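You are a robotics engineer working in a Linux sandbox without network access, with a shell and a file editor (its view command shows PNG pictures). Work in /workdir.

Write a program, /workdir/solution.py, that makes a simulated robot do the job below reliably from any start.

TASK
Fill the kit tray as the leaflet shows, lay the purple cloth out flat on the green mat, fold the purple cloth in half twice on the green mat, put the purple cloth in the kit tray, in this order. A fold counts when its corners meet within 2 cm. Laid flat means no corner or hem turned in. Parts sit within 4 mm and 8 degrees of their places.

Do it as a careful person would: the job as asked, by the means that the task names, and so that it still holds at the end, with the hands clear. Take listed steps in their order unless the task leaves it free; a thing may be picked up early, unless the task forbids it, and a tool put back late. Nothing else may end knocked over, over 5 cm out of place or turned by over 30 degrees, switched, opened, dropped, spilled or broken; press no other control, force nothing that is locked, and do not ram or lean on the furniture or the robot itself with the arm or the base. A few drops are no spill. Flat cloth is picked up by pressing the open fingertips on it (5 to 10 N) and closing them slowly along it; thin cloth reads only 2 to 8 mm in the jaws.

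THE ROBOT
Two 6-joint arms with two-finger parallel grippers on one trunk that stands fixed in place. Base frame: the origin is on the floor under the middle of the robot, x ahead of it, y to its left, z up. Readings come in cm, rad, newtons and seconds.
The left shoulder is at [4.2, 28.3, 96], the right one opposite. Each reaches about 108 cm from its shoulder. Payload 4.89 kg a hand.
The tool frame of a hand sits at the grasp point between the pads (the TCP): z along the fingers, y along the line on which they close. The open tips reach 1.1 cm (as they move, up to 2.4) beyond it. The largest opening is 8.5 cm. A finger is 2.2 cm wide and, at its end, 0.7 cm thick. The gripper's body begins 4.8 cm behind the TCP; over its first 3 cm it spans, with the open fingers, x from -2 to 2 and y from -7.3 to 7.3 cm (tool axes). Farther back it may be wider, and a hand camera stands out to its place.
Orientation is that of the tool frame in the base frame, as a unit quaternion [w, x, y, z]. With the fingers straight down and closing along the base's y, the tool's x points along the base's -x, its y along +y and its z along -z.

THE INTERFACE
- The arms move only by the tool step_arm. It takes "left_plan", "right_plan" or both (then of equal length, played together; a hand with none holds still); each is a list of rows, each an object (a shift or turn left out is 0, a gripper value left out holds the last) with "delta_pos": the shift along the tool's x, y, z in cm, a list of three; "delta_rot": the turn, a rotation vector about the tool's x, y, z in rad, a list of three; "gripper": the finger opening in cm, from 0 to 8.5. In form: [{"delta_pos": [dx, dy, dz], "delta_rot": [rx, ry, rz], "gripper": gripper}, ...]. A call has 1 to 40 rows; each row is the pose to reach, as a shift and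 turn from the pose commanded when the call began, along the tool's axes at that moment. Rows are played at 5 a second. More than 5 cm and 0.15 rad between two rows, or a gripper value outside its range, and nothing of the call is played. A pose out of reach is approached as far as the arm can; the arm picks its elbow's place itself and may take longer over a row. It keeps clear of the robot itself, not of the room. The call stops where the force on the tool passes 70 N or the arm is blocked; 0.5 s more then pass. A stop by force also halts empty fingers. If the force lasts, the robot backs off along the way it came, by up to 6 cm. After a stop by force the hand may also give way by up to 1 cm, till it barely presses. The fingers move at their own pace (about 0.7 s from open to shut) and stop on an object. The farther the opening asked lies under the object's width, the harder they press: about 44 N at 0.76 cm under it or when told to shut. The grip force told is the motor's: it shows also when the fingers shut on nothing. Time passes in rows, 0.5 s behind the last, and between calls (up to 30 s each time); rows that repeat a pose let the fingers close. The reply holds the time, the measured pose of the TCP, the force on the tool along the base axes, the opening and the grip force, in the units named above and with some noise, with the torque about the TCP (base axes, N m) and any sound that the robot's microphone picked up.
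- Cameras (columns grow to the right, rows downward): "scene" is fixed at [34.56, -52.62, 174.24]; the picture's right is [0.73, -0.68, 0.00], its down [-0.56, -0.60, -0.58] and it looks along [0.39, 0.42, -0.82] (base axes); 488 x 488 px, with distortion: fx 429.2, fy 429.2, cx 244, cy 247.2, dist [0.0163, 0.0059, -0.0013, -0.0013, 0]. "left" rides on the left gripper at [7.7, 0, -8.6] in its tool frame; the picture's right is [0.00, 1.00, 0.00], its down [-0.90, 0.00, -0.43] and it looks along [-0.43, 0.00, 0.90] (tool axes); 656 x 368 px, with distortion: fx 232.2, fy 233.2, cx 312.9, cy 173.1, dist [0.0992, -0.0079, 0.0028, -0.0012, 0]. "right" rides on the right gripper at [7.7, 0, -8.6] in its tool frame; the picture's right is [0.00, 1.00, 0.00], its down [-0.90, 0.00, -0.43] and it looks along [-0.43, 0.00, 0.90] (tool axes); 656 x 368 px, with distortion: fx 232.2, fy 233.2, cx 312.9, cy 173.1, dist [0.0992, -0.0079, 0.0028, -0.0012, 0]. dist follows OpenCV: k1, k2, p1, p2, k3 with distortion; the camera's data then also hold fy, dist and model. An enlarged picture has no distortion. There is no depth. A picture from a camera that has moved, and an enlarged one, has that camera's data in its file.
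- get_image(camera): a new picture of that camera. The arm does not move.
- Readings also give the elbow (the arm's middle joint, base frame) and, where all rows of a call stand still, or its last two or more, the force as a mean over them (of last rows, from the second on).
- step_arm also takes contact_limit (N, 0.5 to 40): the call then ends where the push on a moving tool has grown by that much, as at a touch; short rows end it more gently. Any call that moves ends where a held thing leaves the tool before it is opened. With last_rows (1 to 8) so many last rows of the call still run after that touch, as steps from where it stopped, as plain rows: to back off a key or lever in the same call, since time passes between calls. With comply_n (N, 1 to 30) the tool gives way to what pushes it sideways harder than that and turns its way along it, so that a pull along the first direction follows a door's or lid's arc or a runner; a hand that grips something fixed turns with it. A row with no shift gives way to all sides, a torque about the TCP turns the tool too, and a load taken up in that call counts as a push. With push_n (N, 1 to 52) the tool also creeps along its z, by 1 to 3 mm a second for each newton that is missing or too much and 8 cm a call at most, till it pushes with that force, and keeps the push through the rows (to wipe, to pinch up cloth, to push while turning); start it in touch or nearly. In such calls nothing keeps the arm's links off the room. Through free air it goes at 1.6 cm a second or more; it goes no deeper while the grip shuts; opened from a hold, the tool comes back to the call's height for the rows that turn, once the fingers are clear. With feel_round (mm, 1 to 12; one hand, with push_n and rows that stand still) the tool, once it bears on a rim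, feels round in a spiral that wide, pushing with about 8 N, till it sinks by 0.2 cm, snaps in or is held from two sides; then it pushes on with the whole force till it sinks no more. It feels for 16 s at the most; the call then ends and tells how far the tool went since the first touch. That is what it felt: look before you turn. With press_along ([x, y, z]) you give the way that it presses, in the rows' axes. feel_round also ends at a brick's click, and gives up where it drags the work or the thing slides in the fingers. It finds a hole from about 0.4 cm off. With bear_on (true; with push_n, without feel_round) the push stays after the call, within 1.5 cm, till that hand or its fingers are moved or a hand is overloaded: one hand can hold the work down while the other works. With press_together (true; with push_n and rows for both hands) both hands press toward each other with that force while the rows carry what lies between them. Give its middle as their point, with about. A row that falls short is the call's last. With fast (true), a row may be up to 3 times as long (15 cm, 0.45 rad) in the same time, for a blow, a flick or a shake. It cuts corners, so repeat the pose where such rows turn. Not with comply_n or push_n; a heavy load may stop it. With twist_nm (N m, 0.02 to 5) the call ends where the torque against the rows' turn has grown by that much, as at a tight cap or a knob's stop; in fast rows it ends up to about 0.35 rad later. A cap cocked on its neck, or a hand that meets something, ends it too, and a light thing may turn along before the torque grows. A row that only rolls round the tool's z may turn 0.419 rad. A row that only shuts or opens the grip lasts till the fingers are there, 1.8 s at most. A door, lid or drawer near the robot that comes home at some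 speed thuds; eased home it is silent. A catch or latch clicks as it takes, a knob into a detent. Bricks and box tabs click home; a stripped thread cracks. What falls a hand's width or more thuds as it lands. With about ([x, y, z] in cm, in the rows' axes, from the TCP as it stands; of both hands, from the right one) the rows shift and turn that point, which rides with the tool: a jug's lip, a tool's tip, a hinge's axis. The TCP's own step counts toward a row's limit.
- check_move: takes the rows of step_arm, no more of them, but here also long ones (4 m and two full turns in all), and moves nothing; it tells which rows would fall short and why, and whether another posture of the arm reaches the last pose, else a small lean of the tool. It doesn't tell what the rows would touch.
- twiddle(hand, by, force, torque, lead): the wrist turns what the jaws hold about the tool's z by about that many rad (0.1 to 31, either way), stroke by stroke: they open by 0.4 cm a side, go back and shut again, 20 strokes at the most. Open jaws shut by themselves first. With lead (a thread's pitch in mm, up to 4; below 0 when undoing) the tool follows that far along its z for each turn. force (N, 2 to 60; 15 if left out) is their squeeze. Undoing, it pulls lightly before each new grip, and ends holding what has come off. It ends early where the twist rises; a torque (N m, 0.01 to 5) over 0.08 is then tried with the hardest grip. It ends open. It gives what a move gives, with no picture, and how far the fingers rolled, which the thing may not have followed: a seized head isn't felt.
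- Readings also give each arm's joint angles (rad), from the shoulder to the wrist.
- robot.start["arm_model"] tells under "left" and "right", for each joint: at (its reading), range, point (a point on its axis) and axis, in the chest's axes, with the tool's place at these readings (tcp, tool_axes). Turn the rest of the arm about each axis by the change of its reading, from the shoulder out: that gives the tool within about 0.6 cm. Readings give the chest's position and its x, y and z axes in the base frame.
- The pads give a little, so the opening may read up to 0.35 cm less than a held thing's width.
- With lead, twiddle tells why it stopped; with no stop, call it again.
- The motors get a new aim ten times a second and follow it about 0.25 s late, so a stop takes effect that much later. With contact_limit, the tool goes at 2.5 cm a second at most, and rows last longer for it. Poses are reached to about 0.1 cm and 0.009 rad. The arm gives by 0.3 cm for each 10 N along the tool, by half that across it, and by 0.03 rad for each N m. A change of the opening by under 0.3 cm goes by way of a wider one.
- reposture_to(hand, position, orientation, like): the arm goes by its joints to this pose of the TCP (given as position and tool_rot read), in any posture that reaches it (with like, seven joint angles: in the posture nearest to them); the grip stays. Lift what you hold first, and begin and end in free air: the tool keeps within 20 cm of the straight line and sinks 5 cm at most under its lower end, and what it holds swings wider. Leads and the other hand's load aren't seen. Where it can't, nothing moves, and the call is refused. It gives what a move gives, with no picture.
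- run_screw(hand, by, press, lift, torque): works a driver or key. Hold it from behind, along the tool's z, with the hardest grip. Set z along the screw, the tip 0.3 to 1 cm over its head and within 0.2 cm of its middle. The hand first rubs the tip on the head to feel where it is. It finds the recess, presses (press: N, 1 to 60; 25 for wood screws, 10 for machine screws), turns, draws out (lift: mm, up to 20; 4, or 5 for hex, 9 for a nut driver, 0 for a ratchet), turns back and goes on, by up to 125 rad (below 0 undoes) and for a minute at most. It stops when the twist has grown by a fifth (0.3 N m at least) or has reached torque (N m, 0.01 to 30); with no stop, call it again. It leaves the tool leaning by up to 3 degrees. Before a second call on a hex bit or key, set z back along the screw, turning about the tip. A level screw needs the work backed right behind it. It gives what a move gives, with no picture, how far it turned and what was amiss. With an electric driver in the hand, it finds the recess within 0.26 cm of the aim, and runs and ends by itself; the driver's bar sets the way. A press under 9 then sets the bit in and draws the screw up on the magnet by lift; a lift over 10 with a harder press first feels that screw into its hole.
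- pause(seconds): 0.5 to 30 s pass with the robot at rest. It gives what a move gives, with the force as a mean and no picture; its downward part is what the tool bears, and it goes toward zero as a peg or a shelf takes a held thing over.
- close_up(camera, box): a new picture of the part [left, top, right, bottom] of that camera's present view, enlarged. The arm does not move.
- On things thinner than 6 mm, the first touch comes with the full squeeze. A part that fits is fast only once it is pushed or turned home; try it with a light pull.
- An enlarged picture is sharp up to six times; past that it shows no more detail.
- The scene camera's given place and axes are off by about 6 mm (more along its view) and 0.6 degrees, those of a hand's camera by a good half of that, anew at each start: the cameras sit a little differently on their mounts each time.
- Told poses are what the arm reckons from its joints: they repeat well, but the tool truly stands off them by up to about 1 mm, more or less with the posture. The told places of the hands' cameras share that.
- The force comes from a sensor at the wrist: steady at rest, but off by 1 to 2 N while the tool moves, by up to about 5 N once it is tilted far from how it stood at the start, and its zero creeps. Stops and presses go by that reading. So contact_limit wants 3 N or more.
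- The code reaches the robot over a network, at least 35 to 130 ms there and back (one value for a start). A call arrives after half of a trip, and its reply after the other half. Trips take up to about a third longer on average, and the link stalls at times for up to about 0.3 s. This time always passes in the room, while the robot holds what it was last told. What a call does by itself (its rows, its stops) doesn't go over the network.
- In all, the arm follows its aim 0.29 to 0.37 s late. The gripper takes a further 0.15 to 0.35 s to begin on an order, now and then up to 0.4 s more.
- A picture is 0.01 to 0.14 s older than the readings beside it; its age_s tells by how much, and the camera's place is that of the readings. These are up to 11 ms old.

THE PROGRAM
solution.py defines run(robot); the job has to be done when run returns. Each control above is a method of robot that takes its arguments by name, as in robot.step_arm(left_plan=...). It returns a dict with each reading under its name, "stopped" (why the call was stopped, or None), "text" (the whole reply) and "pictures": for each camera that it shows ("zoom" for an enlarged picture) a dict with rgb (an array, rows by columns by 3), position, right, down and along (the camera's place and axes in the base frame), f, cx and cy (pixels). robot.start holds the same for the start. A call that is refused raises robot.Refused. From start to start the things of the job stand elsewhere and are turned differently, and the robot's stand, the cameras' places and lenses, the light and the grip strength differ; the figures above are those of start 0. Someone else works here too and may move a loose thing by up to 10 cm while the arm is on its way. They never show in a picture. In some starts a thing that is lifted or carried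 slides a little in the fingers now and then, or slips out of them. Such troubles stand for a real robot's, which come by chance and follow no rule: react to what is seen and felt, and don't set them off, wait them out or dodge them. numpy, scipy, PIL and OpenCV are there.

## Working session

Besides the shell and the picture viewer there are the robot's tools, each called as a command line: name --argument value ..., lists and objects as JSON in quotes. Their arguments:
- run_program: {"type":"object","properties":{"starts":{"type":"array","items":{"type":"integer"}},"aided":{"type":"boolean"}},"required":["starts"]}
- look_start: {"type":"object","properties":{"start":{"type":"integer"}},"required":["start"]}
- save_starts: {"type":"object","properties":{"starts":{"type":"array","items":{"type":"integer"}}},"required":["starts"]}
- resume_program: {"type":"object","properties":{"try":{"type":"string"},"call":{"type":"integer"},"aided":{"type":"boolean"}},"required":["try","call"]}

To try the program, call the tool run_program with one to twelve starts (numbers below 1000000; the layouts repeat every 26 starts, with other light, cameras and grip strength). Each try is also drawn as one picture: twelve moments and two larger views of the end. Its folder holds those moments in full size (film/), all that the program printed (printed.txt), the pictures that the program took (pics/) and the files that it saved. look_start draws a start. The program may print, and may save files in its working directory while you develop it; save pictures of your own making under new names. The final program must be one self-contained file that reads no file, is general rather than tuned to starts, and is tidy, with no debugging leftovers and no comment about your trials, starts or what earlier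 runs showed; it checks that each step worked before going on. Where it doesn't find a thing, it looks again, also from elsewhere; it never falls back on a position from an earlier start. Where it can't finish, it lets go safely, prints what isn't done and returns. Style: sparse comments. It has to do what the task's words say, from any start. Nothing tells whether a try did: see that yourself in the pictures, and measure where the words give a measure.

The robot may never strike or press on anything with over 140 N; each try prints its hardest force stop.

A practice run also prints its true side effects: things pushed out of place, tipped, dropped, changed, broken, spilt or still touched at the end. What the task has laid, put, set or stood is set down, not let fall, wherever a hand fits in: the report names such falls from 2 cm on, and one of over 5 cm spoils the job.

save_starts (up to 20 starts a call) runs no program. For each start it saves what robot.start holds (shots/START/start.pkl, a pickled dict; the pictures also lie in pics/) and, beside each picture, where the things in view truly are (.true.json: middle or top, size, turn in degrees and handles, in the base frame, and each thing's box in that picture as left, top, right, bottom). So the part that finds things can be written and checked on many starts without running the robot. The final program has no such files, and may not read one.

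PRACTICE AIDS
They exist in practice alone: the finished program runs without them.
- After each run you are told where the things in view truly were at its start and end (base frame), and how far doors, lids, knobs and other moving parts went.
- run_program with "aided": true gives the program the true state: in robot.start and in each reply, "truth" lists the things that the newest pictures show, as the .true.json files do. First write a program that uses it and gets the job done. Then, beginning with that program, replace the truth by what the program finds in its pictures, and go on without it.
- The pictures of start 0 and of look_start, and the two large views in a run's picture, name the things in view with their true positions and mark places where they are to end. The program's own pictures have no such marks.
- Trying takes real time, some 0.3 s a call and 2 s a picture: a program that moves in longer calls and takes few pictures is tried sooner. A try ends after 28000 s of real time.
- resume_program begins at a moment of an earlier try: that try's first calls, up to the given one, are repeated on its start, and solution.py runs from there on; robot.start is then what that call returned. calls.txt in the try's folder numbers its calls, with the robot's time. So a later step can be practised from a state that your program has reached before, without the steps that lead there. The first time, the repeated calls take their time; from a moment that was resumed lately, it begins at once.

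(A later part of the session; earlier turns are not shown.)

```bash
cd /workdir; cat src/kit.py
```

```text
PART_GRIP, BLOCK_GRIP, WALL_GRIP = 5.6, 4.4, 4.0
HOVER = {"tray": 30.0}


def hand_shape(width):
    """Rows of x, y, z and radius, in the tool's frame, that cover the hand at an opening; the pads come first."""
    half, tip = width / 2, np.sqrt(5.7 ** 2 - (width / 2 - 0.5) ** 2) - 3.3
    finger = [(x, half + 0.35, tip - z, 0.45) for x in (-0.7, 0.7) for z in (0.4, 1.6, 2.8)]
    finger += [(0, half + 1.3, tip - 4.4, 1.4), (0, half / 2 + 3.4, -4.5, 1.6), (0, 4.3 + width / 10, -7, 2.2), (0, 1.5, -7, 2.2)]
    return np.array([(x, side * y, z, radius) for x, y, z, radius in finger for side in (1, -1)] + [(7.9, 0, -9.5, 2.2), (0, 0, -11, 4.0), (0, 0, -15, 5.5)])


def thing_shape(name):
    size = SIZES[name]
    if name in PARTS:
        return np.array([[0, 0, z, size[0] / 2] for z in np.linspace(1.5, size[2] - 1, 4)])
    corners = box_corners(size)[:4]
    return np.array([[*point[:2], 2.0, 0.0] for k in range(4) for point in np.linspace(corners[k - 1], corners[k], 16)])


def placed(shape, position, rot):
    return np.column_stack([position + shape[:, :3] @ rot.T, shape[:, 3]])


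def moved_with(position, rot, start, end):
    """A pose after it has gone along with a thing from one place to another."""
    change = end.axes @ start.axes.T
    return end.foot + change @ (position - start.foot), change @ rot


def distances(name, place, points):
    size, local = SIZES[name], place.local(points)
    if name in PARTS:
        beside = np.linalg.norm(local[:, :2], axis=1) - size[0] / 2
    else:
        beside = np.linalg.norm(np.maximum(np.abs(local[:, :2]) - size[:2] / 2, 0), axis=1)
    if name == "tray":
        beside = np.maximum(beside, 10.5 - np.abs(local[:, :2] - [0, COMPARTMENT]).max(1))
    return np.hypot(np.maximum(beside, 0), np.maximum(np.abs(local[:, 2] - size[2] / 2) - size[2] / 2, 0))


class Kit:
    """The right hand's work on the tray, the foam block and the parts."""

    def __init__(self, body, mat, edge):
        self.body, self.reach, self.mat, self.level, self.edge = body, body.reach["right"], mat, mat.foot[2], edge
        self.area = [edge, mat.foot[1] - 85], [edge + 55, mat.foot[1] + 25]
        self.places, self.packed, self.fallen, self.home, self.in_hand = {}, [], set(), None, None

    def pose(self):
        return self.body.p("right"), self.body.r("right")

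    def go(self, position=None, rot=None, grip=None, **options):
        return self.body.go("right", position, rot, grip, **options)

    def open(self, width):
        self.body.step(right_plan=[{"gripper": float(width)}])

    def reaches(self, position, rot):
        return abs(pose_angles(rot)[0]) < 2.7 and all(self.reach.allows(position + z * UP, rot) for z in (0, 8))

    def room(self, spheres, besides=()):
        """The least distance from spheres to the things whose places are known."""
        return min([(distances(name, place, spheres[:, :3]) - spheres[:, 3]).min() for name, place in self.places.items() if name not in besides] + [np.inf])

    def hand_room(self, position, rot, width, besides):
        spheres = placed(hand_shape(width), position, rot)
        return min(self.room(spheres, besides), (spheres[12:, 2] - spheres[12:, 3]).min() - self.level)

    def rise(self):
        position = self.pose()[0]
        if position[2] < self.level + 17:
            self.go(at(position, self.level + 18))

    def hover(self, point, height):
        yaw = self.reach.bearing(point)
        position = at(point[:2] - 3 * heading(yaw)[:2], self.level + height)
        while self.reach.leaning(position, yaw, most=0.5) is None:
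            position = position - 2 * heading(yaw)
        self.rise()
        self.go(position, self.reach.leaning(position, yaw), 8.5, speed=24)

    def loose(self):
        return [name for name in ("block", *PARTS) if name not in self.packed]

    def note(self, name, place):
        """Note a thing's place; what is packed goes along with the tray."""
        if name == "tray" and self.packed:
            place = resting(Place(place.foot, self.places[name].yaw + wrap(place.yaw - self.places[name].yaw, np.pi)), self.mat)
            for packed in self.packed:
                self.places[packed] = Place(*moved_with(self.places[packed].foot, self.places[packed].axes, self.places["tray"], place))
        self.places[name] = place

    def scan(self, names):
        """Take a picture; gives it, and the rough places that it shows for the things."""
        camera, seen = self.body.picture("right"), {}
        for name in names:
            places = spot(camera, name, self.level, *self.area, self.places.get("tray"), name in self.fallen)
            if places:
                seen[name] = places
                log('   scan', versus(self.body, name, places[0]))  #DBG
                if name not in self.places or (name != "tray" and np.linalg.norm(places[0].foot - self.places[name].foot) > 2):
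                    self.places[name] = places[0]
        return camera, seen

    def search(self, names, first=0):
        """Look over the table from one lookout after another until the things have been seen."""
        seen = {}
        for x, y in np.roll([(8, -36), (25, -54), (9, -62), (23, -20)], -first, 0):
            self.hover(np.array([self.edge + x, self.mat.foot[1] + y]), 44)
            seen.update(self.scan(names)[1])
            if len(seen) == len(names):
                break
        return seen

    def locate(self, name, others=()):
        """A thing's exact place, from a picture above it; if it is no longer there it is searched for."""
        rough = self.places.get(name)
        for attempt in range(6):
            rough = rough or self.search([name], attempt).get(name, [None])[0]
            if rough is not None:
                self.hover(rough(SIZES[name][2] / 2 * UP), HOVER.get(name, 20.0))
                camera, seen = self.scan(dict.fromkeys([name, *others]))
                if name in seen and all(np.linalg.norm(place.foot - rough.foot) > 6 for place in seen[name]):
                    rough = seen[name][0]
                    continue
                place = max((measure(camera, name, place, self.mat) for place in seen.get(name, [rough])), key=lambda place: place.support)
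                say(self.body, 'locate', versus(self.body, name, place), hands=[])  #DBG
                if place.support > 0.55:
                    self.note(name, place)
                    return self.places[name]
            rough = None
            self.fallen.add(name)
        raise Stuck(f"the {TITLES[name]} was not found")

    def target(self, name):
        """Where the leaflet has a thing, by the places of the tray and of the block in it."""
        if name == "block":
            return Place(self.places["tray"]([0, SLOT, FLOOR]), self.places["tray"].axes)
        return Place(self.places["block"]([PARTS[name].hole, 0, BLOCK_SIZE[2] - HOLE_DEPTH]), self.places["block"].axes)

    def grip_poses(self, name, place):
        """(cost, lean, position, orientation) of the ways to take a thing that the arm reaches."""
        bearing = self.reach.bearing(place.foot)
        if not place.upright:
            for half in (0, np.pi):
                for lean in np.arange(-0.9, 0.5, 0.15):
                    rot = down_pose(wrap(angle_of(place.axes[:, 2]) + half), lean)
                    position = at(place([0, 0, 3.2]), place.foot[2] - PARTS[name].radius + 0.4) - tip_offset(rot)
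                    if self.reaches(position, rot):
                        yield 0.5 * abs(lean), lean, position, rot
            return
        if name == "block":
            ways = [(place([offset, 0, BLOCK_GRIP]), wrap(place.yaw + half), 0.15 * abs(offset)) for offset in np.arange(-8, 8.1, 2) for half in (0, np.pi)]
        else:
            ways = [(place([0, 0, PART_GRIP]), bearing + off, 0.0) for off in np.arange(-2.1, 2.11, 0.15)]
        for position, yaw, cost in ways:
            for lean in np.arange(0, 0.8, 0.04):
                rot = place.axes @ turn(-place.yaw * UP) @ down_pose(yaw, lean, yaw + np.pi * (np.cos(yaw - bearing) < 0))
                if self.reaches(position, rot):
                    yield cost + 4 * lean + 0.25 * abs(wrap(yaw - bearing)), lean, position, rot
                    break

    def grips(self, name, place):
        """The ways to take a thing at a place for which the hand has room, the best first."""
        found = []
        for cost, lean, position, rot in self.grip_poses(name, place):
            view = self.room(np.column_stack([np.linspace(place.foot + 2 * UP, position + rot @ [7.7, 0, -16], 9)[1:5], np.zeros(4)]), [name])
            for spare in (1.0, 0.6):
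                width = SIZES[name][1] + 2 * spare
                room = self.hand_room(position, rot, width, [name])
                if room > 0.1:
                    found.append(SimpleNamespace(cost=cost + 2 * max(1.5 - room, 0) + 0.4 * max(1.5 - view, 0) - spare, position=position, rot=rot, width=width, lean=lean))
                    break
        return sorted(found, key=lambda grip: grip.cost)

    def direct_grip(self, name, place):
        """The best upright grip with which a thing can go straight to its place in the tray, or None."""
        for grip in self.grips(name, place) if place.upright else ():
            if grip.lean == 0 and (name in PARTS or self.reaches(*moved_with(grip.position, grip.rot, place, self.target(name)))):
                return grip
        return None

    def free_spots(self, name, place, margin):
        """Points of the bare table within easy reach, the nearest to a thing first."""
        points = [np.array([x, y, self.level]) for x in np.arange(self.edge + 6, self.edge + 38, 3.0) for y in self.mat.foot[1] - np.arange(22, 72, 3.0)]
        points = [point for point in points if self.reach.allows(point + 14 * UP, down_pose(), 2.0) and self.room(np.array([[*(point + UP), 0]]), [name]) > margin]
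        tray = self.places["tray"]
        return sorted((point for point in points if (np.abs(tray.local(point))[:2] > TRAY_SIZE[:2] / 2).any()), key=lambda point: np.linalg.norm(point - place.foot))

    def stages(self, name, place, point):
        """The places at a point of the table that bring a thing a step nearer to being packed, the best first."""
        if name == "block":
            return [Place(point, place.yaw + yaw) for yaw in (0, 0.6, -0.6, 1.2, -1.2)]
        if place.upright:
            return [Place(point, place.axes)]
        stood = turn(np.pi / 2 * unit(np.cross(place.axes[:, 2], UP))) @ place.axes
        return [Place(point, turn((self.reach.bearing(point) + off - angle_of(place.axes[:, 2])) * UP) @ stood) for off in (0, 0.6, -0.6)]

    def staging(self, name, place):
        """A grip for a thing that cannot go straight to the tray, and a free place from which it can."""
        grips = self.grips(name, place)
        for margin in (7.0, 4.5, 2.5) if grips else ():
            for point in self.free_spots(name, place, margin + 1.5)[:40]:
                for stage in self.stages(name, place, point):
                    shape = placed(thing_shape(name), stage.foot, stage.axes)
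                    if shape[:, 0].min() < self.edge + 3 or self.room(shape, [name]) < margin:
                        continue
                    for grip in grips:
                        end = moved_with(grip.position, grip.rot, place, stage)
                        if end[1][2, 2] < -0.55 and self.reaches(*end) and self.hand_room(*end, grip.width, [name]) > 1:
                            if self.direct_grip(name, stage):
                                return grip, stage
                            break
        if not place.upright:
            for point in self.free_spots(name, place, 11)[:60]:
                for side in (1.2, -1.2):
                    stage = place.changed(point + PARTS[name].radius * UP - place.foot, (self.reach.bearing(point) + side - angle_of(place.axes[:, 2])) * UP)
                    for grip in grips:
                        end = moved_with(grip.position, grip.rot, place, stage)
                        if self.reaches(*end) and self.hand_room(*end, grip.width, [name]) > 1 and any(later.lean < -0.8 and later.rot[:, 2] @ stage.axes[:, 2] < 0 for later in self.grips(name, stage)):
                            return grip, stage
        raise Stuck(f"no way was found to take the {TITLES[name]}")

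    def look_closely(self, name, place, spans, up_to=np.inf):
        camera = self.body.close_up("right", place(box_corners(SIZES[name] + 2)))
        place = fit_block([camera], place, spans=spans) if name == "block" else fit_part(camera, place, name, up_to, spans)
        say(self.body, 'close look', versus(self.body, name, place), hands=[])  #DBG
        return place

    def pick(self, name, grip):
        """Take a thing, looking again on the way down; False if it has moved or is not in the fingers."""
        planned = self.places[name]
        say(self.body, 'grip', np.round(np.degrees([pose_angles(grip.rot)[0], grip.lean])), round(grip.cost, 2), grip.width, hands=[])  #DBG
        self.go(at(grip.position, self.level + 19), grip.rot, grip.width, speed=24)
        self.go(at(grip.position, self.level + 14))
        place = self.look_closely(name, planned, (0.6, 0.3, 0.12))
        if place.support < 0.45:
            return False
        position, rot = moved_with(grip.position, grip.rot, planned, place)
        self.go(at(position, self.level + 13.5), rot)
        if self.go(position, speed=12, contact_limit=4):
            say(self.body, 'barred', hands=['right'])  #DBG
            return False
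        last = self.look_closely(name, place, (0.4, 0.15), 3.0 if place.upright else np.inf)
        if last.support < 0.35 or np.linalg.norm(last.foot - place.foot) > 0.6:
            return False
        self.open(0)
        say(self.body, 'gripped', hands=['right'])  #DBG
        if not self.holds(name):
            self.open(grip.width)
            return False
        self.places[name], (position, rot) = place, self.pose()
        centred = rot.T @ (place.foot - position) * [1, 0, 1]
        self.in_hand = centred, rot.T @ place.axes
        return True

    def holds(self, name):
        return abs(self.body.opening("right") - SIZES[name][1]) < 0.6

    def carried(self):
        position, rot = self.pose()
        return Place(position + rot @ self.in_hand[0], rot @ self.in_hand[1])

    def look_at_held(self, name, also=np.zeros((0, 3))):
        """Measure how the thing sits in the fingers; gives the picture."""
        expected = self.carried()
        camera = self.body.close_up("right", np.vstack([expected(box_corners(SIZES[name] + [1, 1, 0])), also]))
        if name == "block":
            place = fit_block([camera], expected, loose=(1, 1, 1, 0.1, 0.1, 0.05), spans=(0.8, 0.4, 0.2, 0.1))
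        else:
            place = fit_part(camera, expected, name, 3.0, (0.8, 0.25, 0.1))
        position, rot = self.pose()
        say(self.body, 'held', versus(self.body, name, place), 'moved', np.round(rot.T @ (place.foot - expected.foot), 2), np.round(np.degrees(rot.T @ turn_vector(place.axes @ expected.axes.T)), 1), hands=[])  #DBG
        if place.support > 0.45:
            self.in_hand = rot.T @ (place.foot - position), rot.T @ place.axes
        return camera

    def bring(self, name, place, height, **options):
        """Move the held thing to so high over a place."""
        position, rot = moved_with(*self.pose(), self.carried(), place)
        stopped = self.go(position + height * (place.axes[:, 2] if place.upright else UP), rot, **options)
        if not self.holds(name):
            say(self.body, 'SLIPPED', hands=['right'])  #DBG
            raise Slipped
        return stopped

    def bring_over(self, name, place):
        """Lift the held thing clear of what lies on its way, and carry it over a place."""
        start = self.carried()
        way = np.linspace(start.foot, place.foot, 30)[:, :2]
        near = [other for other in self.places if other != name and np.linalg.norm(way - self.places[other].foot[:2], axis=1).min() < 9 + (SIZES[name][0] + SIZES[other][0]) / 2]
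        top = max([self.level + 4.5] + [self.places[other].foot[2] + SIZES[other][2] for other in near]) + (2.0 if start.upright else 5.0)
        self.bring(name, start, max(top - start.foot[2], 0), speed=12)
        self.bring(name, place, top - place.foot[2], speed=16)

    def release(self, name):
        self.open(SIZES[name][1] + 1.4)
        self.go(at(self.pose()[0], self.level + 15), speed=12)

    def set_down(self, name, place):
        self.bring_over(name, place)
        if name == "block":
            self.look_at_held(name)
        if not self.bring(name, place, 2.5, speed=12, contact_limit=4):
            self.bring(name, place, -1.5, speed=2, contact_limit=3)
        say(self.body, 'set down', np.round(self.carried().foot, 2), hands=['right'])  #DBG
        self.places[name] = place
        self.release(name)

    def feel_in(self, name, place, force):
        """Feel round for the opening on whose rim the held thing stands; gives its height over its place."""
        self.body.step(right_plan=[{}] * 3, push_n=force, feel_round=4)
        say(self.body, 'felt', np.round(place.local(self.carried().foot), 2), hands=['right'])  #DBG
        if not self.holds(name):
            raise Slipped
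        return place.local(self.carried().foot)[2]

    def insert_block(self):
        slot = self.target("block")
        self.bring_over("block", slot)
        self.bring("block", slot, 5.0, speed=10, contact_limit=4)
        self.look_at_held("block")
        self.bring("block", slot, 4.2, speed=6)
        self.bring("block", slot, 4.0)
        lowest = max(TRAY_SIZE[2] - FLOOR + 2.1 - self.in_hand[0][2], -0.3)
        self.bring("block", slot, lowest, speed=2, contact_limit=4)
        height = slot.local(self.carried().foot)[2]
        say(self.body, 'lowered', round(height, 2), hands=['right'])  #DBG
        return height < 1.6 or self.feel_in("block", slot, 8) < 1.6

    def hole_for(self, name):
        """The part's hole, turned so that the fingers close across the block."""
        hole = self.target(name)
        along = self.reach.bearing(hole.foot) + wrap(hole.yaw - self.reach.bearing(hole.foot), np.pi)
        return Place(hole.foot, hole.axes @ turn((self.carried().yaw + along - pose_angles(self.pose()[1])[0] - hole.yaw) * UP))

    def insert_part(self, name):
        hole = self.hole_for(name)
        self.bring_over(name, hole)
        self.bring(name, hole, HOLE_DEPTH + 2.8, speed=10, contact_limit=4)
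        before = self.carried()
        camera = self.look_at_held(name, hole(box_corners(np.array([8, 8, HOLE_DEPTH]))[4:]))
        block = fit_block([camera], self.places["block"], self.loose(), (1, 1, 0, 0, 0, 0.01), (0.4, 0.2, 0.08))
        say(self.body, 'hole', versus(self.body, 'block', block), np.round(block.foot - self.places['block'].foot, 2), hands=[])  #DBG
        if block.support < 0.15 or np.linalg.norm(self.carried().foot - before.foot) > 0.35:
            return False
        self.places["block"] = block
        hole = self.hole_for(name)
        self.bring(name, hole, HOLE_DEPTH + 1.3, speed=6, contact_limit=4)
        self.bring(name, hole, HOLE_DEPTH + 1.1, contact_limit=4)
        self.bring(name, hole, -0.8, speed=2, contact_limit=4)
        height = hole.local(self.carried().foot)[2]
        say(self.body, 'lowered', round(height, 2), hands=['right'])  #DBG
        return height < 0.6 or self.feel_in(name, hole, 10) < 1.3

    def confirm(self, name):
        """Whether the pictures show a thing in its place in the tray."""
        self.places[name] = target = self.target(name)
        if name in PARTS:
            camera = self.body.close_up("right", target(box_corners(SIZES[name] + 2)))
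            say(self.body, 'confirm', shows_part(camera, target, name), versus(self.body, name, target), hands=[])  #DBG
            return shows_part(camera, target, name)
        cameras = []
        for side in (-7, 7):
            self.hover(target.foot + side * heading(self.reach.bearing(target.foot) + np.pi / 2), 22)
            cameras.append(self.body.close_up("right", target(box_corners(BLOCK_SIZE + 2))))
        self.places[name] = place = fit_block(cameras, target, loose=(1, 1, 0.5, 0, 0, 0.1), spans=(0.5, 0.25, 0.1), outer=False)
        say(self.body, 'confirm', versus(self.body, name, place), np.round(target.local(place.foot), 2), hands=[])  #DBG
        return place.support > 0.5 and np.abs(target.local(place.foot)).max() < 0.6

    def pack(self, name):
        for _ in range(10):
            place = self.locate(name, self.loose())
            grip, stage = self.direct_grip(name, place), None
            if grip is None:
                grip, stage = self.staging(name, place)
            try:
                if not self.pick(name, grip):
                    continue
                if stage is not None:
                    self.set_down(name, stage)
                    continue
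                if self.insert_block() if name == "block" else self.insert_part(name):
                    self.release(name)
                    if self.confirm(name):
                        return self.packed.append(name)
                else:
                    self.set_down(name, Place(*moved_with(self.carried().foot, self.carried().axes, Place(*self.pose()), Place(grip.position, grip.rot))))
                self.ready_tray()
            except Slipped:
                self.fallen.add(name)
                del self.places[name]
                self.rise()
                self.body.robot.pause(seconds=2)
        raise Stuck(f"the {TITLES[name]} is not in its place")

    def fill(self):
        self.search(["tray", *self.loose()])
        self.ready_tray()
        self.pack("block")
        while self.loose():
            if any(name not in self.places for name in self.loose()):
                self.search(self.loose())
            self.pack(min(self.loose(), key=lambda name: min([grip.cost for grip in self.grips(name, self.places[name])] + [50]) if name in self.places else 99))

    def ready_tray(self):
        """Find the tray, and pull it nearer if its holes would lie beyond the upright hand's reach."""
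        tray = self.locate("tray", self.loose())
        shifts = sorted((np.array([x, y, 0]) for x in np.arange(-18, 0.1) for y in np.arange(-10, 6.1)), key=np.linalg.norm)
        for margin in (1.5, 0.5):
            for shift in shifts:
                if all(self.reach.allows(tray([x, SLOT, 13.5]) + shift, down_pose(), max(margin, 0.5) if shift.any() else 0.3) for x in (-7.6, 7.82)):
                    outline = placed(thing_shape("tray"), tray.foot + shift, tray.axes)
                    if not shift.any():
                        return
                    if outline[:, 0].min() > self.edge - 6 and self.room(outline, ["tray", *self.packed]) > margin:
                        return self.move_tray(tray.changed(shift))
        raise Stuck("the tray is out of reach")

    def tray_stations(self, tray, goal, outward):
        """(place, lift) on the tray's way; to get on to the mat, the wall facing outward leads with a corner and is lifted."""
        stations = [(resting(goal, self.mat), 0.0)]
        if overlap(tray, self.mat) > 1 or overlap(goal, self.mat) < -1:
            return stations
        for swing in (0, 0.25, -0.25):
            entry = Place(goal.foot, tray.yaw + swing)
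            corners = box_corners(TRAY_SIZE)[:4]
            ahead, own = entry(corners)[:, 1], corners @ heading(outward) > 0
            if ahead[own].max() > ahead[~own].max() + 4.2:
                entry = entry.changed([0, -max(overlap(entry, self.mat) - 2.5, 0), 0])
                return [(tray, 1.2), (entry, 1.2), (resting(entry, self.mat), 0.0)] + stations
        return None

    def wall_grip(self, tray, goal):
        """The best grip on a wall of the tray's large compartment, and the hand's poses from there to the goal."""
        walls = [((x, 0.11 - TRAY_SIZE[1] / 2), -np.pi / 2) for x in (0, -4, 4, -8, 8)]
        walls += [((side * (TRAY_SIZE[0] / 2 - 0.11), y), np.pi * (side < 0)) for side in (1, -1) for y in (2, -2, -6, -10)]
        found, way = [], unit(goal.foot - tray.foot)
        for point, outward in walls:
            stations = self.tray_stations(tray, goal, outward)
            for yaw in wrap(tray.yaw + outward + np.array([1, -1]) * np.pi / 2) if stations else ():
                for lean in (0, 0.15, 0.3):
                    rot = down_pose(yaw, lean, yaw + np.pi * (np.cos(yaw - self.reach.bearing(tray.foot)) < 0))
                    position = tray([*point, WALL_GRIP - TIP]) - TIP * rot[:, 2]
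                    poses = [(position, rot)] + [moved_with(position, rot, tray, place.changed(lift * UP)) for place, lift in stations]
                    room = min(self.hand_room(position, rot, 2.6, ["tray"]), self.hand_room(*poses[-1], 2.6, ["tray", *self.packed]))
                    if room > 0.5 and all(self.reaches(*pose) for pose in poses):
                        lever = abs(np.cross(position - tray([0, 2, 0]), way)[2])
                        found.append((0.05 * lever - way @ heading(tray.yaw + outward) + 0.1 * abs(yaw) + 3 * lean + max(2 - room, 0), poses))
                        break
        if not found:
            raise Stuck("no wall of the tray can be taken")
        return min(found, key=lambda grip: grip[0])[1]

    def move_tray(self, goal):
        """Take the tray by a wall and slide it to a place on the table."""
        for _ in range(5):
            tray = self.places["tray"]
            if np.linalg.norm(goal.foot - tray.foot) < 1.2 and abs(wrap(goal.yaw - tray.yaw)) < 0.12:
                return
            (position, rot), *poses = self.wall_grip(tray, goal)
            say(self.body, 'wall', np.round(tray.local(position), 1), round(np.degrees(pose_angles(rot)[0])), len(poses), hands=[])  #DBG
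            self.go(at(position, self.level + 20), rot, 2.6, speed=24)
            self.go(position + 11 * UP)
            if not self.go(position, contact_limit=4):
                self.open(0)
                say(self.body, 'wall gripped', hands=['right'])  #DBG
                if self.body.opening("right") > 0.1:
                    self.home = self.home or tray
                    self.body.move({"right": [(*pose, None) for pose in poses]}, speed=2.5, contact_limit=15)
                    say(self.body, 'wall moved', hands=['right'])  #DBG
                    self.note("tray", resting(Place(*moved_with(tray.foot, tray.axes, Place(position, rot), Place(*self.pose()))), self.mat))
                self.open(2.6)
            self.locate("tray")
        raise Stuck("the tray could not be moved")

    def aside(self, tray):
        corners = tray(box_corners(TRAY_SIZE)) - tray.foot
        return Place([self.edge + 3 - corners[:, 0].min(), min(self.mat.foot[1] - 32, -22) - corners[:, 1].max(), self.level], tray.yaw)

    def clear_mat(self):
        """Slide the tray aside so that the cloth has room."""
        self.move_tray(self.aside(self.locate("tray")))

    def put_tray_back(self):
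        self.locate("tray")
        self.move_tray(self.home or self.places["tray"])
```

```bash
cd /workdir; cat tmp/seq.py tmp/looks.py tmp/t22.py tmp/mm.py; python3 tmp/seq.py 038; ls runs | tail -30
```

```text
import sys,re,glob
for d in sorted(glob.glob('/workdir/runs/%s_start*'%sys.argv[1]),key=lambda d:int(d.split('start')[1])):
    out=[]
    for l in open(d+'/log.txt'):
        m=re.match(r'\[ *\d+\| *(\d+)\] (look|in tray) (\[\[.*?\]\]) (\S+) (\S+) area (\d+) off (\S+)',l)
        if m: out.append(('T' if m[2]!='look' else '')+m[4][1:] if m[4][0]=='0' else m[4])
        elif ' laid double' in l: out.append('FOLD')
        elif '] laid' in l: out.append({'1':'+','-1':'-'}[l.split('laid ')[1].split()[0]]+('W' if 'True' in l else 'n'))
        elif '] slid' in l: out.append('s')
        elif l.startswith('   rub'): out[-1]=re.findall(r"'(\w+)'",l)[-1].upper()
        elif '] set down [' in l and "'" in l.split('set down')[1][:20] or 'set down []' in l: out.append('SLIP')
        elif '] stowed' in l: out.append('STOW')
        elif '] barred' in l: out.append('barred')
        elif '] drawn' in l: out.append('1')
        elif l.startswith('   op '): out.append(l.split()[1])
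    print(d.split('_')[-1],' '.join(out),'|',l[:13])
import sys,re,ast; sys.path.insert(0,'/workdir/tmp')
from replay import *
def looks(d):
    calls=[l.split() for l in open(d+'/calls.txt') if l[0].isdigit()]
    pc=[(int(c[0]),float(c[1]),c[3]) for c in calls if c[3] in('get_image','close_up')]
    fs=sorted([f for f in glob.glob(d+'/pics/*.png') if '/000_' not in f],key=lambda f:int(os.path.basename(f).split('_')[0]))
    pc=pc[len(pc)-len(fs):]
    out=[];prev=''
    for l in open(d+'/log.txt'):
        m=re.match(r'\[ *\d+\| *(\d+)\] (look|in tray) (\[\[.*?\]\]) (\S+) (\S+) area (\d+)',l)
        if m:
            t=float(m[1]); k=min((i for i in range(len(pc)) if pc[i][2]=='close_up'),key=lambda i:abs(pc[i][1]-t-0.3))
            hand=fs[k-1][:-4].split('_')[-1]
            out.append(SimpleNamespace(call=pc[k][0],t=t,f=fs[k],hand=hand if hand in HANDS else 'left',own=np.array(ast.literal_eval(m[3])),open=float(m[4]),top=float(m[5]),area=int(m[6]),prev=prev,d=d,line=l))
        elif l[0]=='[' and ('laid' in l or 'slid' in l or 'swept' in l): prev=l.split('] ',1)[1].split('|')[0].strip()
    return out
def camera(k):
    gains,fixes,mat=surveyed(k.d)
    return Camera(pic(k.f),gains[k.hand]).fixed(fixes[k.hand]),mat
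def show(k,half=19,step=0.06,centre=None):
    c,mat=camera(k); centre=mat.foot[:2] if centre is None else centre
    im=ortho(c,centre,half,step).astype(np.float32)
    m=purple_mask(im)>0; mean=np.median(im[m],0) if m.any() else 128
    g=cv2.GaussianBlur(im,(0,0),1.2)
    im=np.where(m[...,None],np.clip(mean*0.9+ (g-mean)*3.0,0,255),im).astype(np.uint8).copy()
    for p in k.own:
        q=(int((centre[1]+half-p[1])/step),int((centre[0]+half-p[0])/step))
        cv2.circle(im,q,6,(255,255,0),2); cv2.putText(im,'%.1f'%(p[2]-74.2),(q[0]-15,q[1]+25),0,0.6,(255,255,255),2)
    cv2.putText(im,f"{k.d.split('/')[-1]}@{k.call} {k.open} top{k.top-74.2:.1f} a{k.area} {k.prev}",(5,im.shape[0]-10),0,0.65,(255,255,255),2)
    return im[:,:,::-1]
def grid(ims,cols,w,out='/workdir/tmp/m.png'):
    ims=[cv2.resize(i,(w,w*i.shape[0]//i.shape[1]),interpolation=cv2.INTER_AREA) for i in ims]
    while len(ims)%cols: ims.append(np.zeros_like(ims[0]))
    cv2.imwrite(out,np.vstack([np.hstack(ims[i:i+cols]) for i in range(0,len(ims),cols)]))
from looks import *
ims=[]
for s in (1,9,15,18,21,24):
    ks=looks(f'/workdir/runs/038_start{s}')
    for i,k in enumerate(ks):
        if k.prev=='laid double' and ks[i-1].prev!='laid double' or (k.prev=='laid double' and ks[i-2].prev!='laid double' and ks[i-1].open>0.485) or 'in tray' in k.line:
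            c,mat=camera(k); o=cloth_outline(c,74.3)
            ims.append(show(k,17,0.06,o.centre) if k.open>0.45 else show(k,13,0.046,o.centre))
print(len(ims))
grid(ims,5,400)
import sys,cv2,numpy as np,glob,os
# usage: mm.py out cols cellw file...
out,cols,w=sys.argv[1],int(sys.argv[2]),int(sys.argv[3])
ims=[]
for f in sys.argv[4:]:
    im=cv2.imread(f)
    if im is None: continue
    g=float(os.environ.get('G',0.75))
    im=(255*(im/255.)**g).astype(np.uint8)
    im=cv2.resize(im,(w,int(im.shape[0]*w/im.shape[1])),interpolation=cv2.INTER_AREA)
    cv2.putText(im,os.path.basename(f)[:-4],(3,14),0,0.5,(0,255,255),1)
    ims.append(im)
rows=[]
for i in range(0,len(ims),cols):
    r=ims[i:i+cols]; h=max(x.shape[0] for x in r)
    r=[np.pad(x,((0,h-x.shape[0]),(0,0),(0,0))) for x in r]
    while len(r)<cols: r.append(np.zeros((h,w,3),np.uint8))
    rows.append(np.hstack(r))
cv2.imwrite(out,np.vstack(rows))
start1 .24 SLIP .33 .68 -W .58 +n .91 NEAR .86 s .97 CORNER .99 CORNER .99 s 1.0 FOLD .51 FOLD .32 .24 -n .21 .27 +n .38 -W .77 +W .65 s .94 NEAR .86 s .96 CORNER .97 FOLD .51 FOLD .38 | [ 2678|  974]
start2 .28 .32 -n .25 .3 +W .31 -n .29 +n .5 -n .46 +n .75 -W .68 +W | [ 2501|  721]
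start3 .22 .41 -n .36 +W .46 s .47 .47 -n .5 .47 +n .89 NEAR .83 s .98 CORNER .98 CORNER 1.0 CORNER .99 SLIP .53 .39 -n .36 +n .59 -n | [ 2561|  908]
start4 .33 .39 +n .44 .32 +n .37 -n .47 +n .73 -W .91 NEAR .86 s .96 CORNER .98 CORNER 1.0 CORNER .98 +W .65 s .93 NEAR .88 s .99 CORNER 1.0 CORNER .99 s .98 CORNER .99 SLIP .18 .18 | [ 2598|  918]
start8 .25 SLIP .32 .49 -n .44 +n .81 NEAR .75 s .85 LEFT .85 BACK CORNER CORNER CORNER .85 +W .67 s .84 NEAR .73 s .85 NEAR .73 s CORNER CORNER CORNER .84 .79 NEAR .69 s .83 NEAR .74 s .84 LEFT .85 BACK .82 CORNER CORNER CORNER .86 -W .91 s .93 NEAR .87 s CORNER CORNER CORNER .98 +W | [ 2580| 1019]
start9 .25 .33 -n .32 +W .54 s .62 -W .88 NEAR .78 +n .78 -W .84 NEAR .8 BACK .95 CORNER .99 s .96 LEFT .98 BACK .96 FOLD .49 FOLD .26 STOW T.28 | [ 2161|  832]
start12 .26 .36 -n .3 .4 -W .77 +W .63 s .93 NEAR .87 s .97 CORNER CORNER CORNER 1.0 SLIP .47 .41 +n .33 -n .24 .35 +n .74 -W .78 +n .91 NEAR .83 s .97 CORNER CORNER CORNER .98 SLIP | [ 2565|  914]
start15 .26 .49 +W .59 s .84 NEAR .78 s .86 LEFT .98 BACK .97 CORNER 1.0 FOLD .52 FOLD .33 .42 +W .55 s .57 -n .5 +W .61 s .86 NEAR .81 s .87 NEAR .82 s .87 LEFT .93 BACK .89 CORNER .91 CORNER .91 CORNER .91 -W .83 NEAR .78 +n .76 -W .87 NEAR |    rub ['near
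start18 .24 .48 -n .54 +W .7 s .98 FOLD .5 FOLD .27 STOW T.26 | [ 1634|  615]
start21 .29 .39 +n .67 +W .72 s .98 NEAR .89 s 1.0 FOLD .49 FOLD .27 STOW T.27 | [ 1525|  549]
start24 .24 .31 -n .27 +W .48 s .54 -n .55 +W .67 s .97 NEAR .86 s .98 CORNER 1.0 FOLD .47 .33 -W .45 +n .97 NEAR .88 s .99 FOLD .48 FOLD .26 STOW T.25 | [ 2748|  982]
start25 .34 .37 SLIP .31 .39 -n .21 +W .24 -n .29 .36 +W .63 s .63 -n .53 +W .67 s .97 NEAR .87 s .98 CORNER CORNER CORNER 1.0 SLIP | [ 2470|  805]
036_start0
036_start11
036_start13
036_start14
036_start19
036_start20
036_start22
036_start24
036_start6
036_start9
037_start1
037_start2
037_start24
037_start3
037_start4
037_start5
037_start7
037_start8
038_start1
038_start12
038_start15
038_start18
038_start2
038_start21
038_start24
038_start25
038_start3
038_start4
038_start8
038_start9
```

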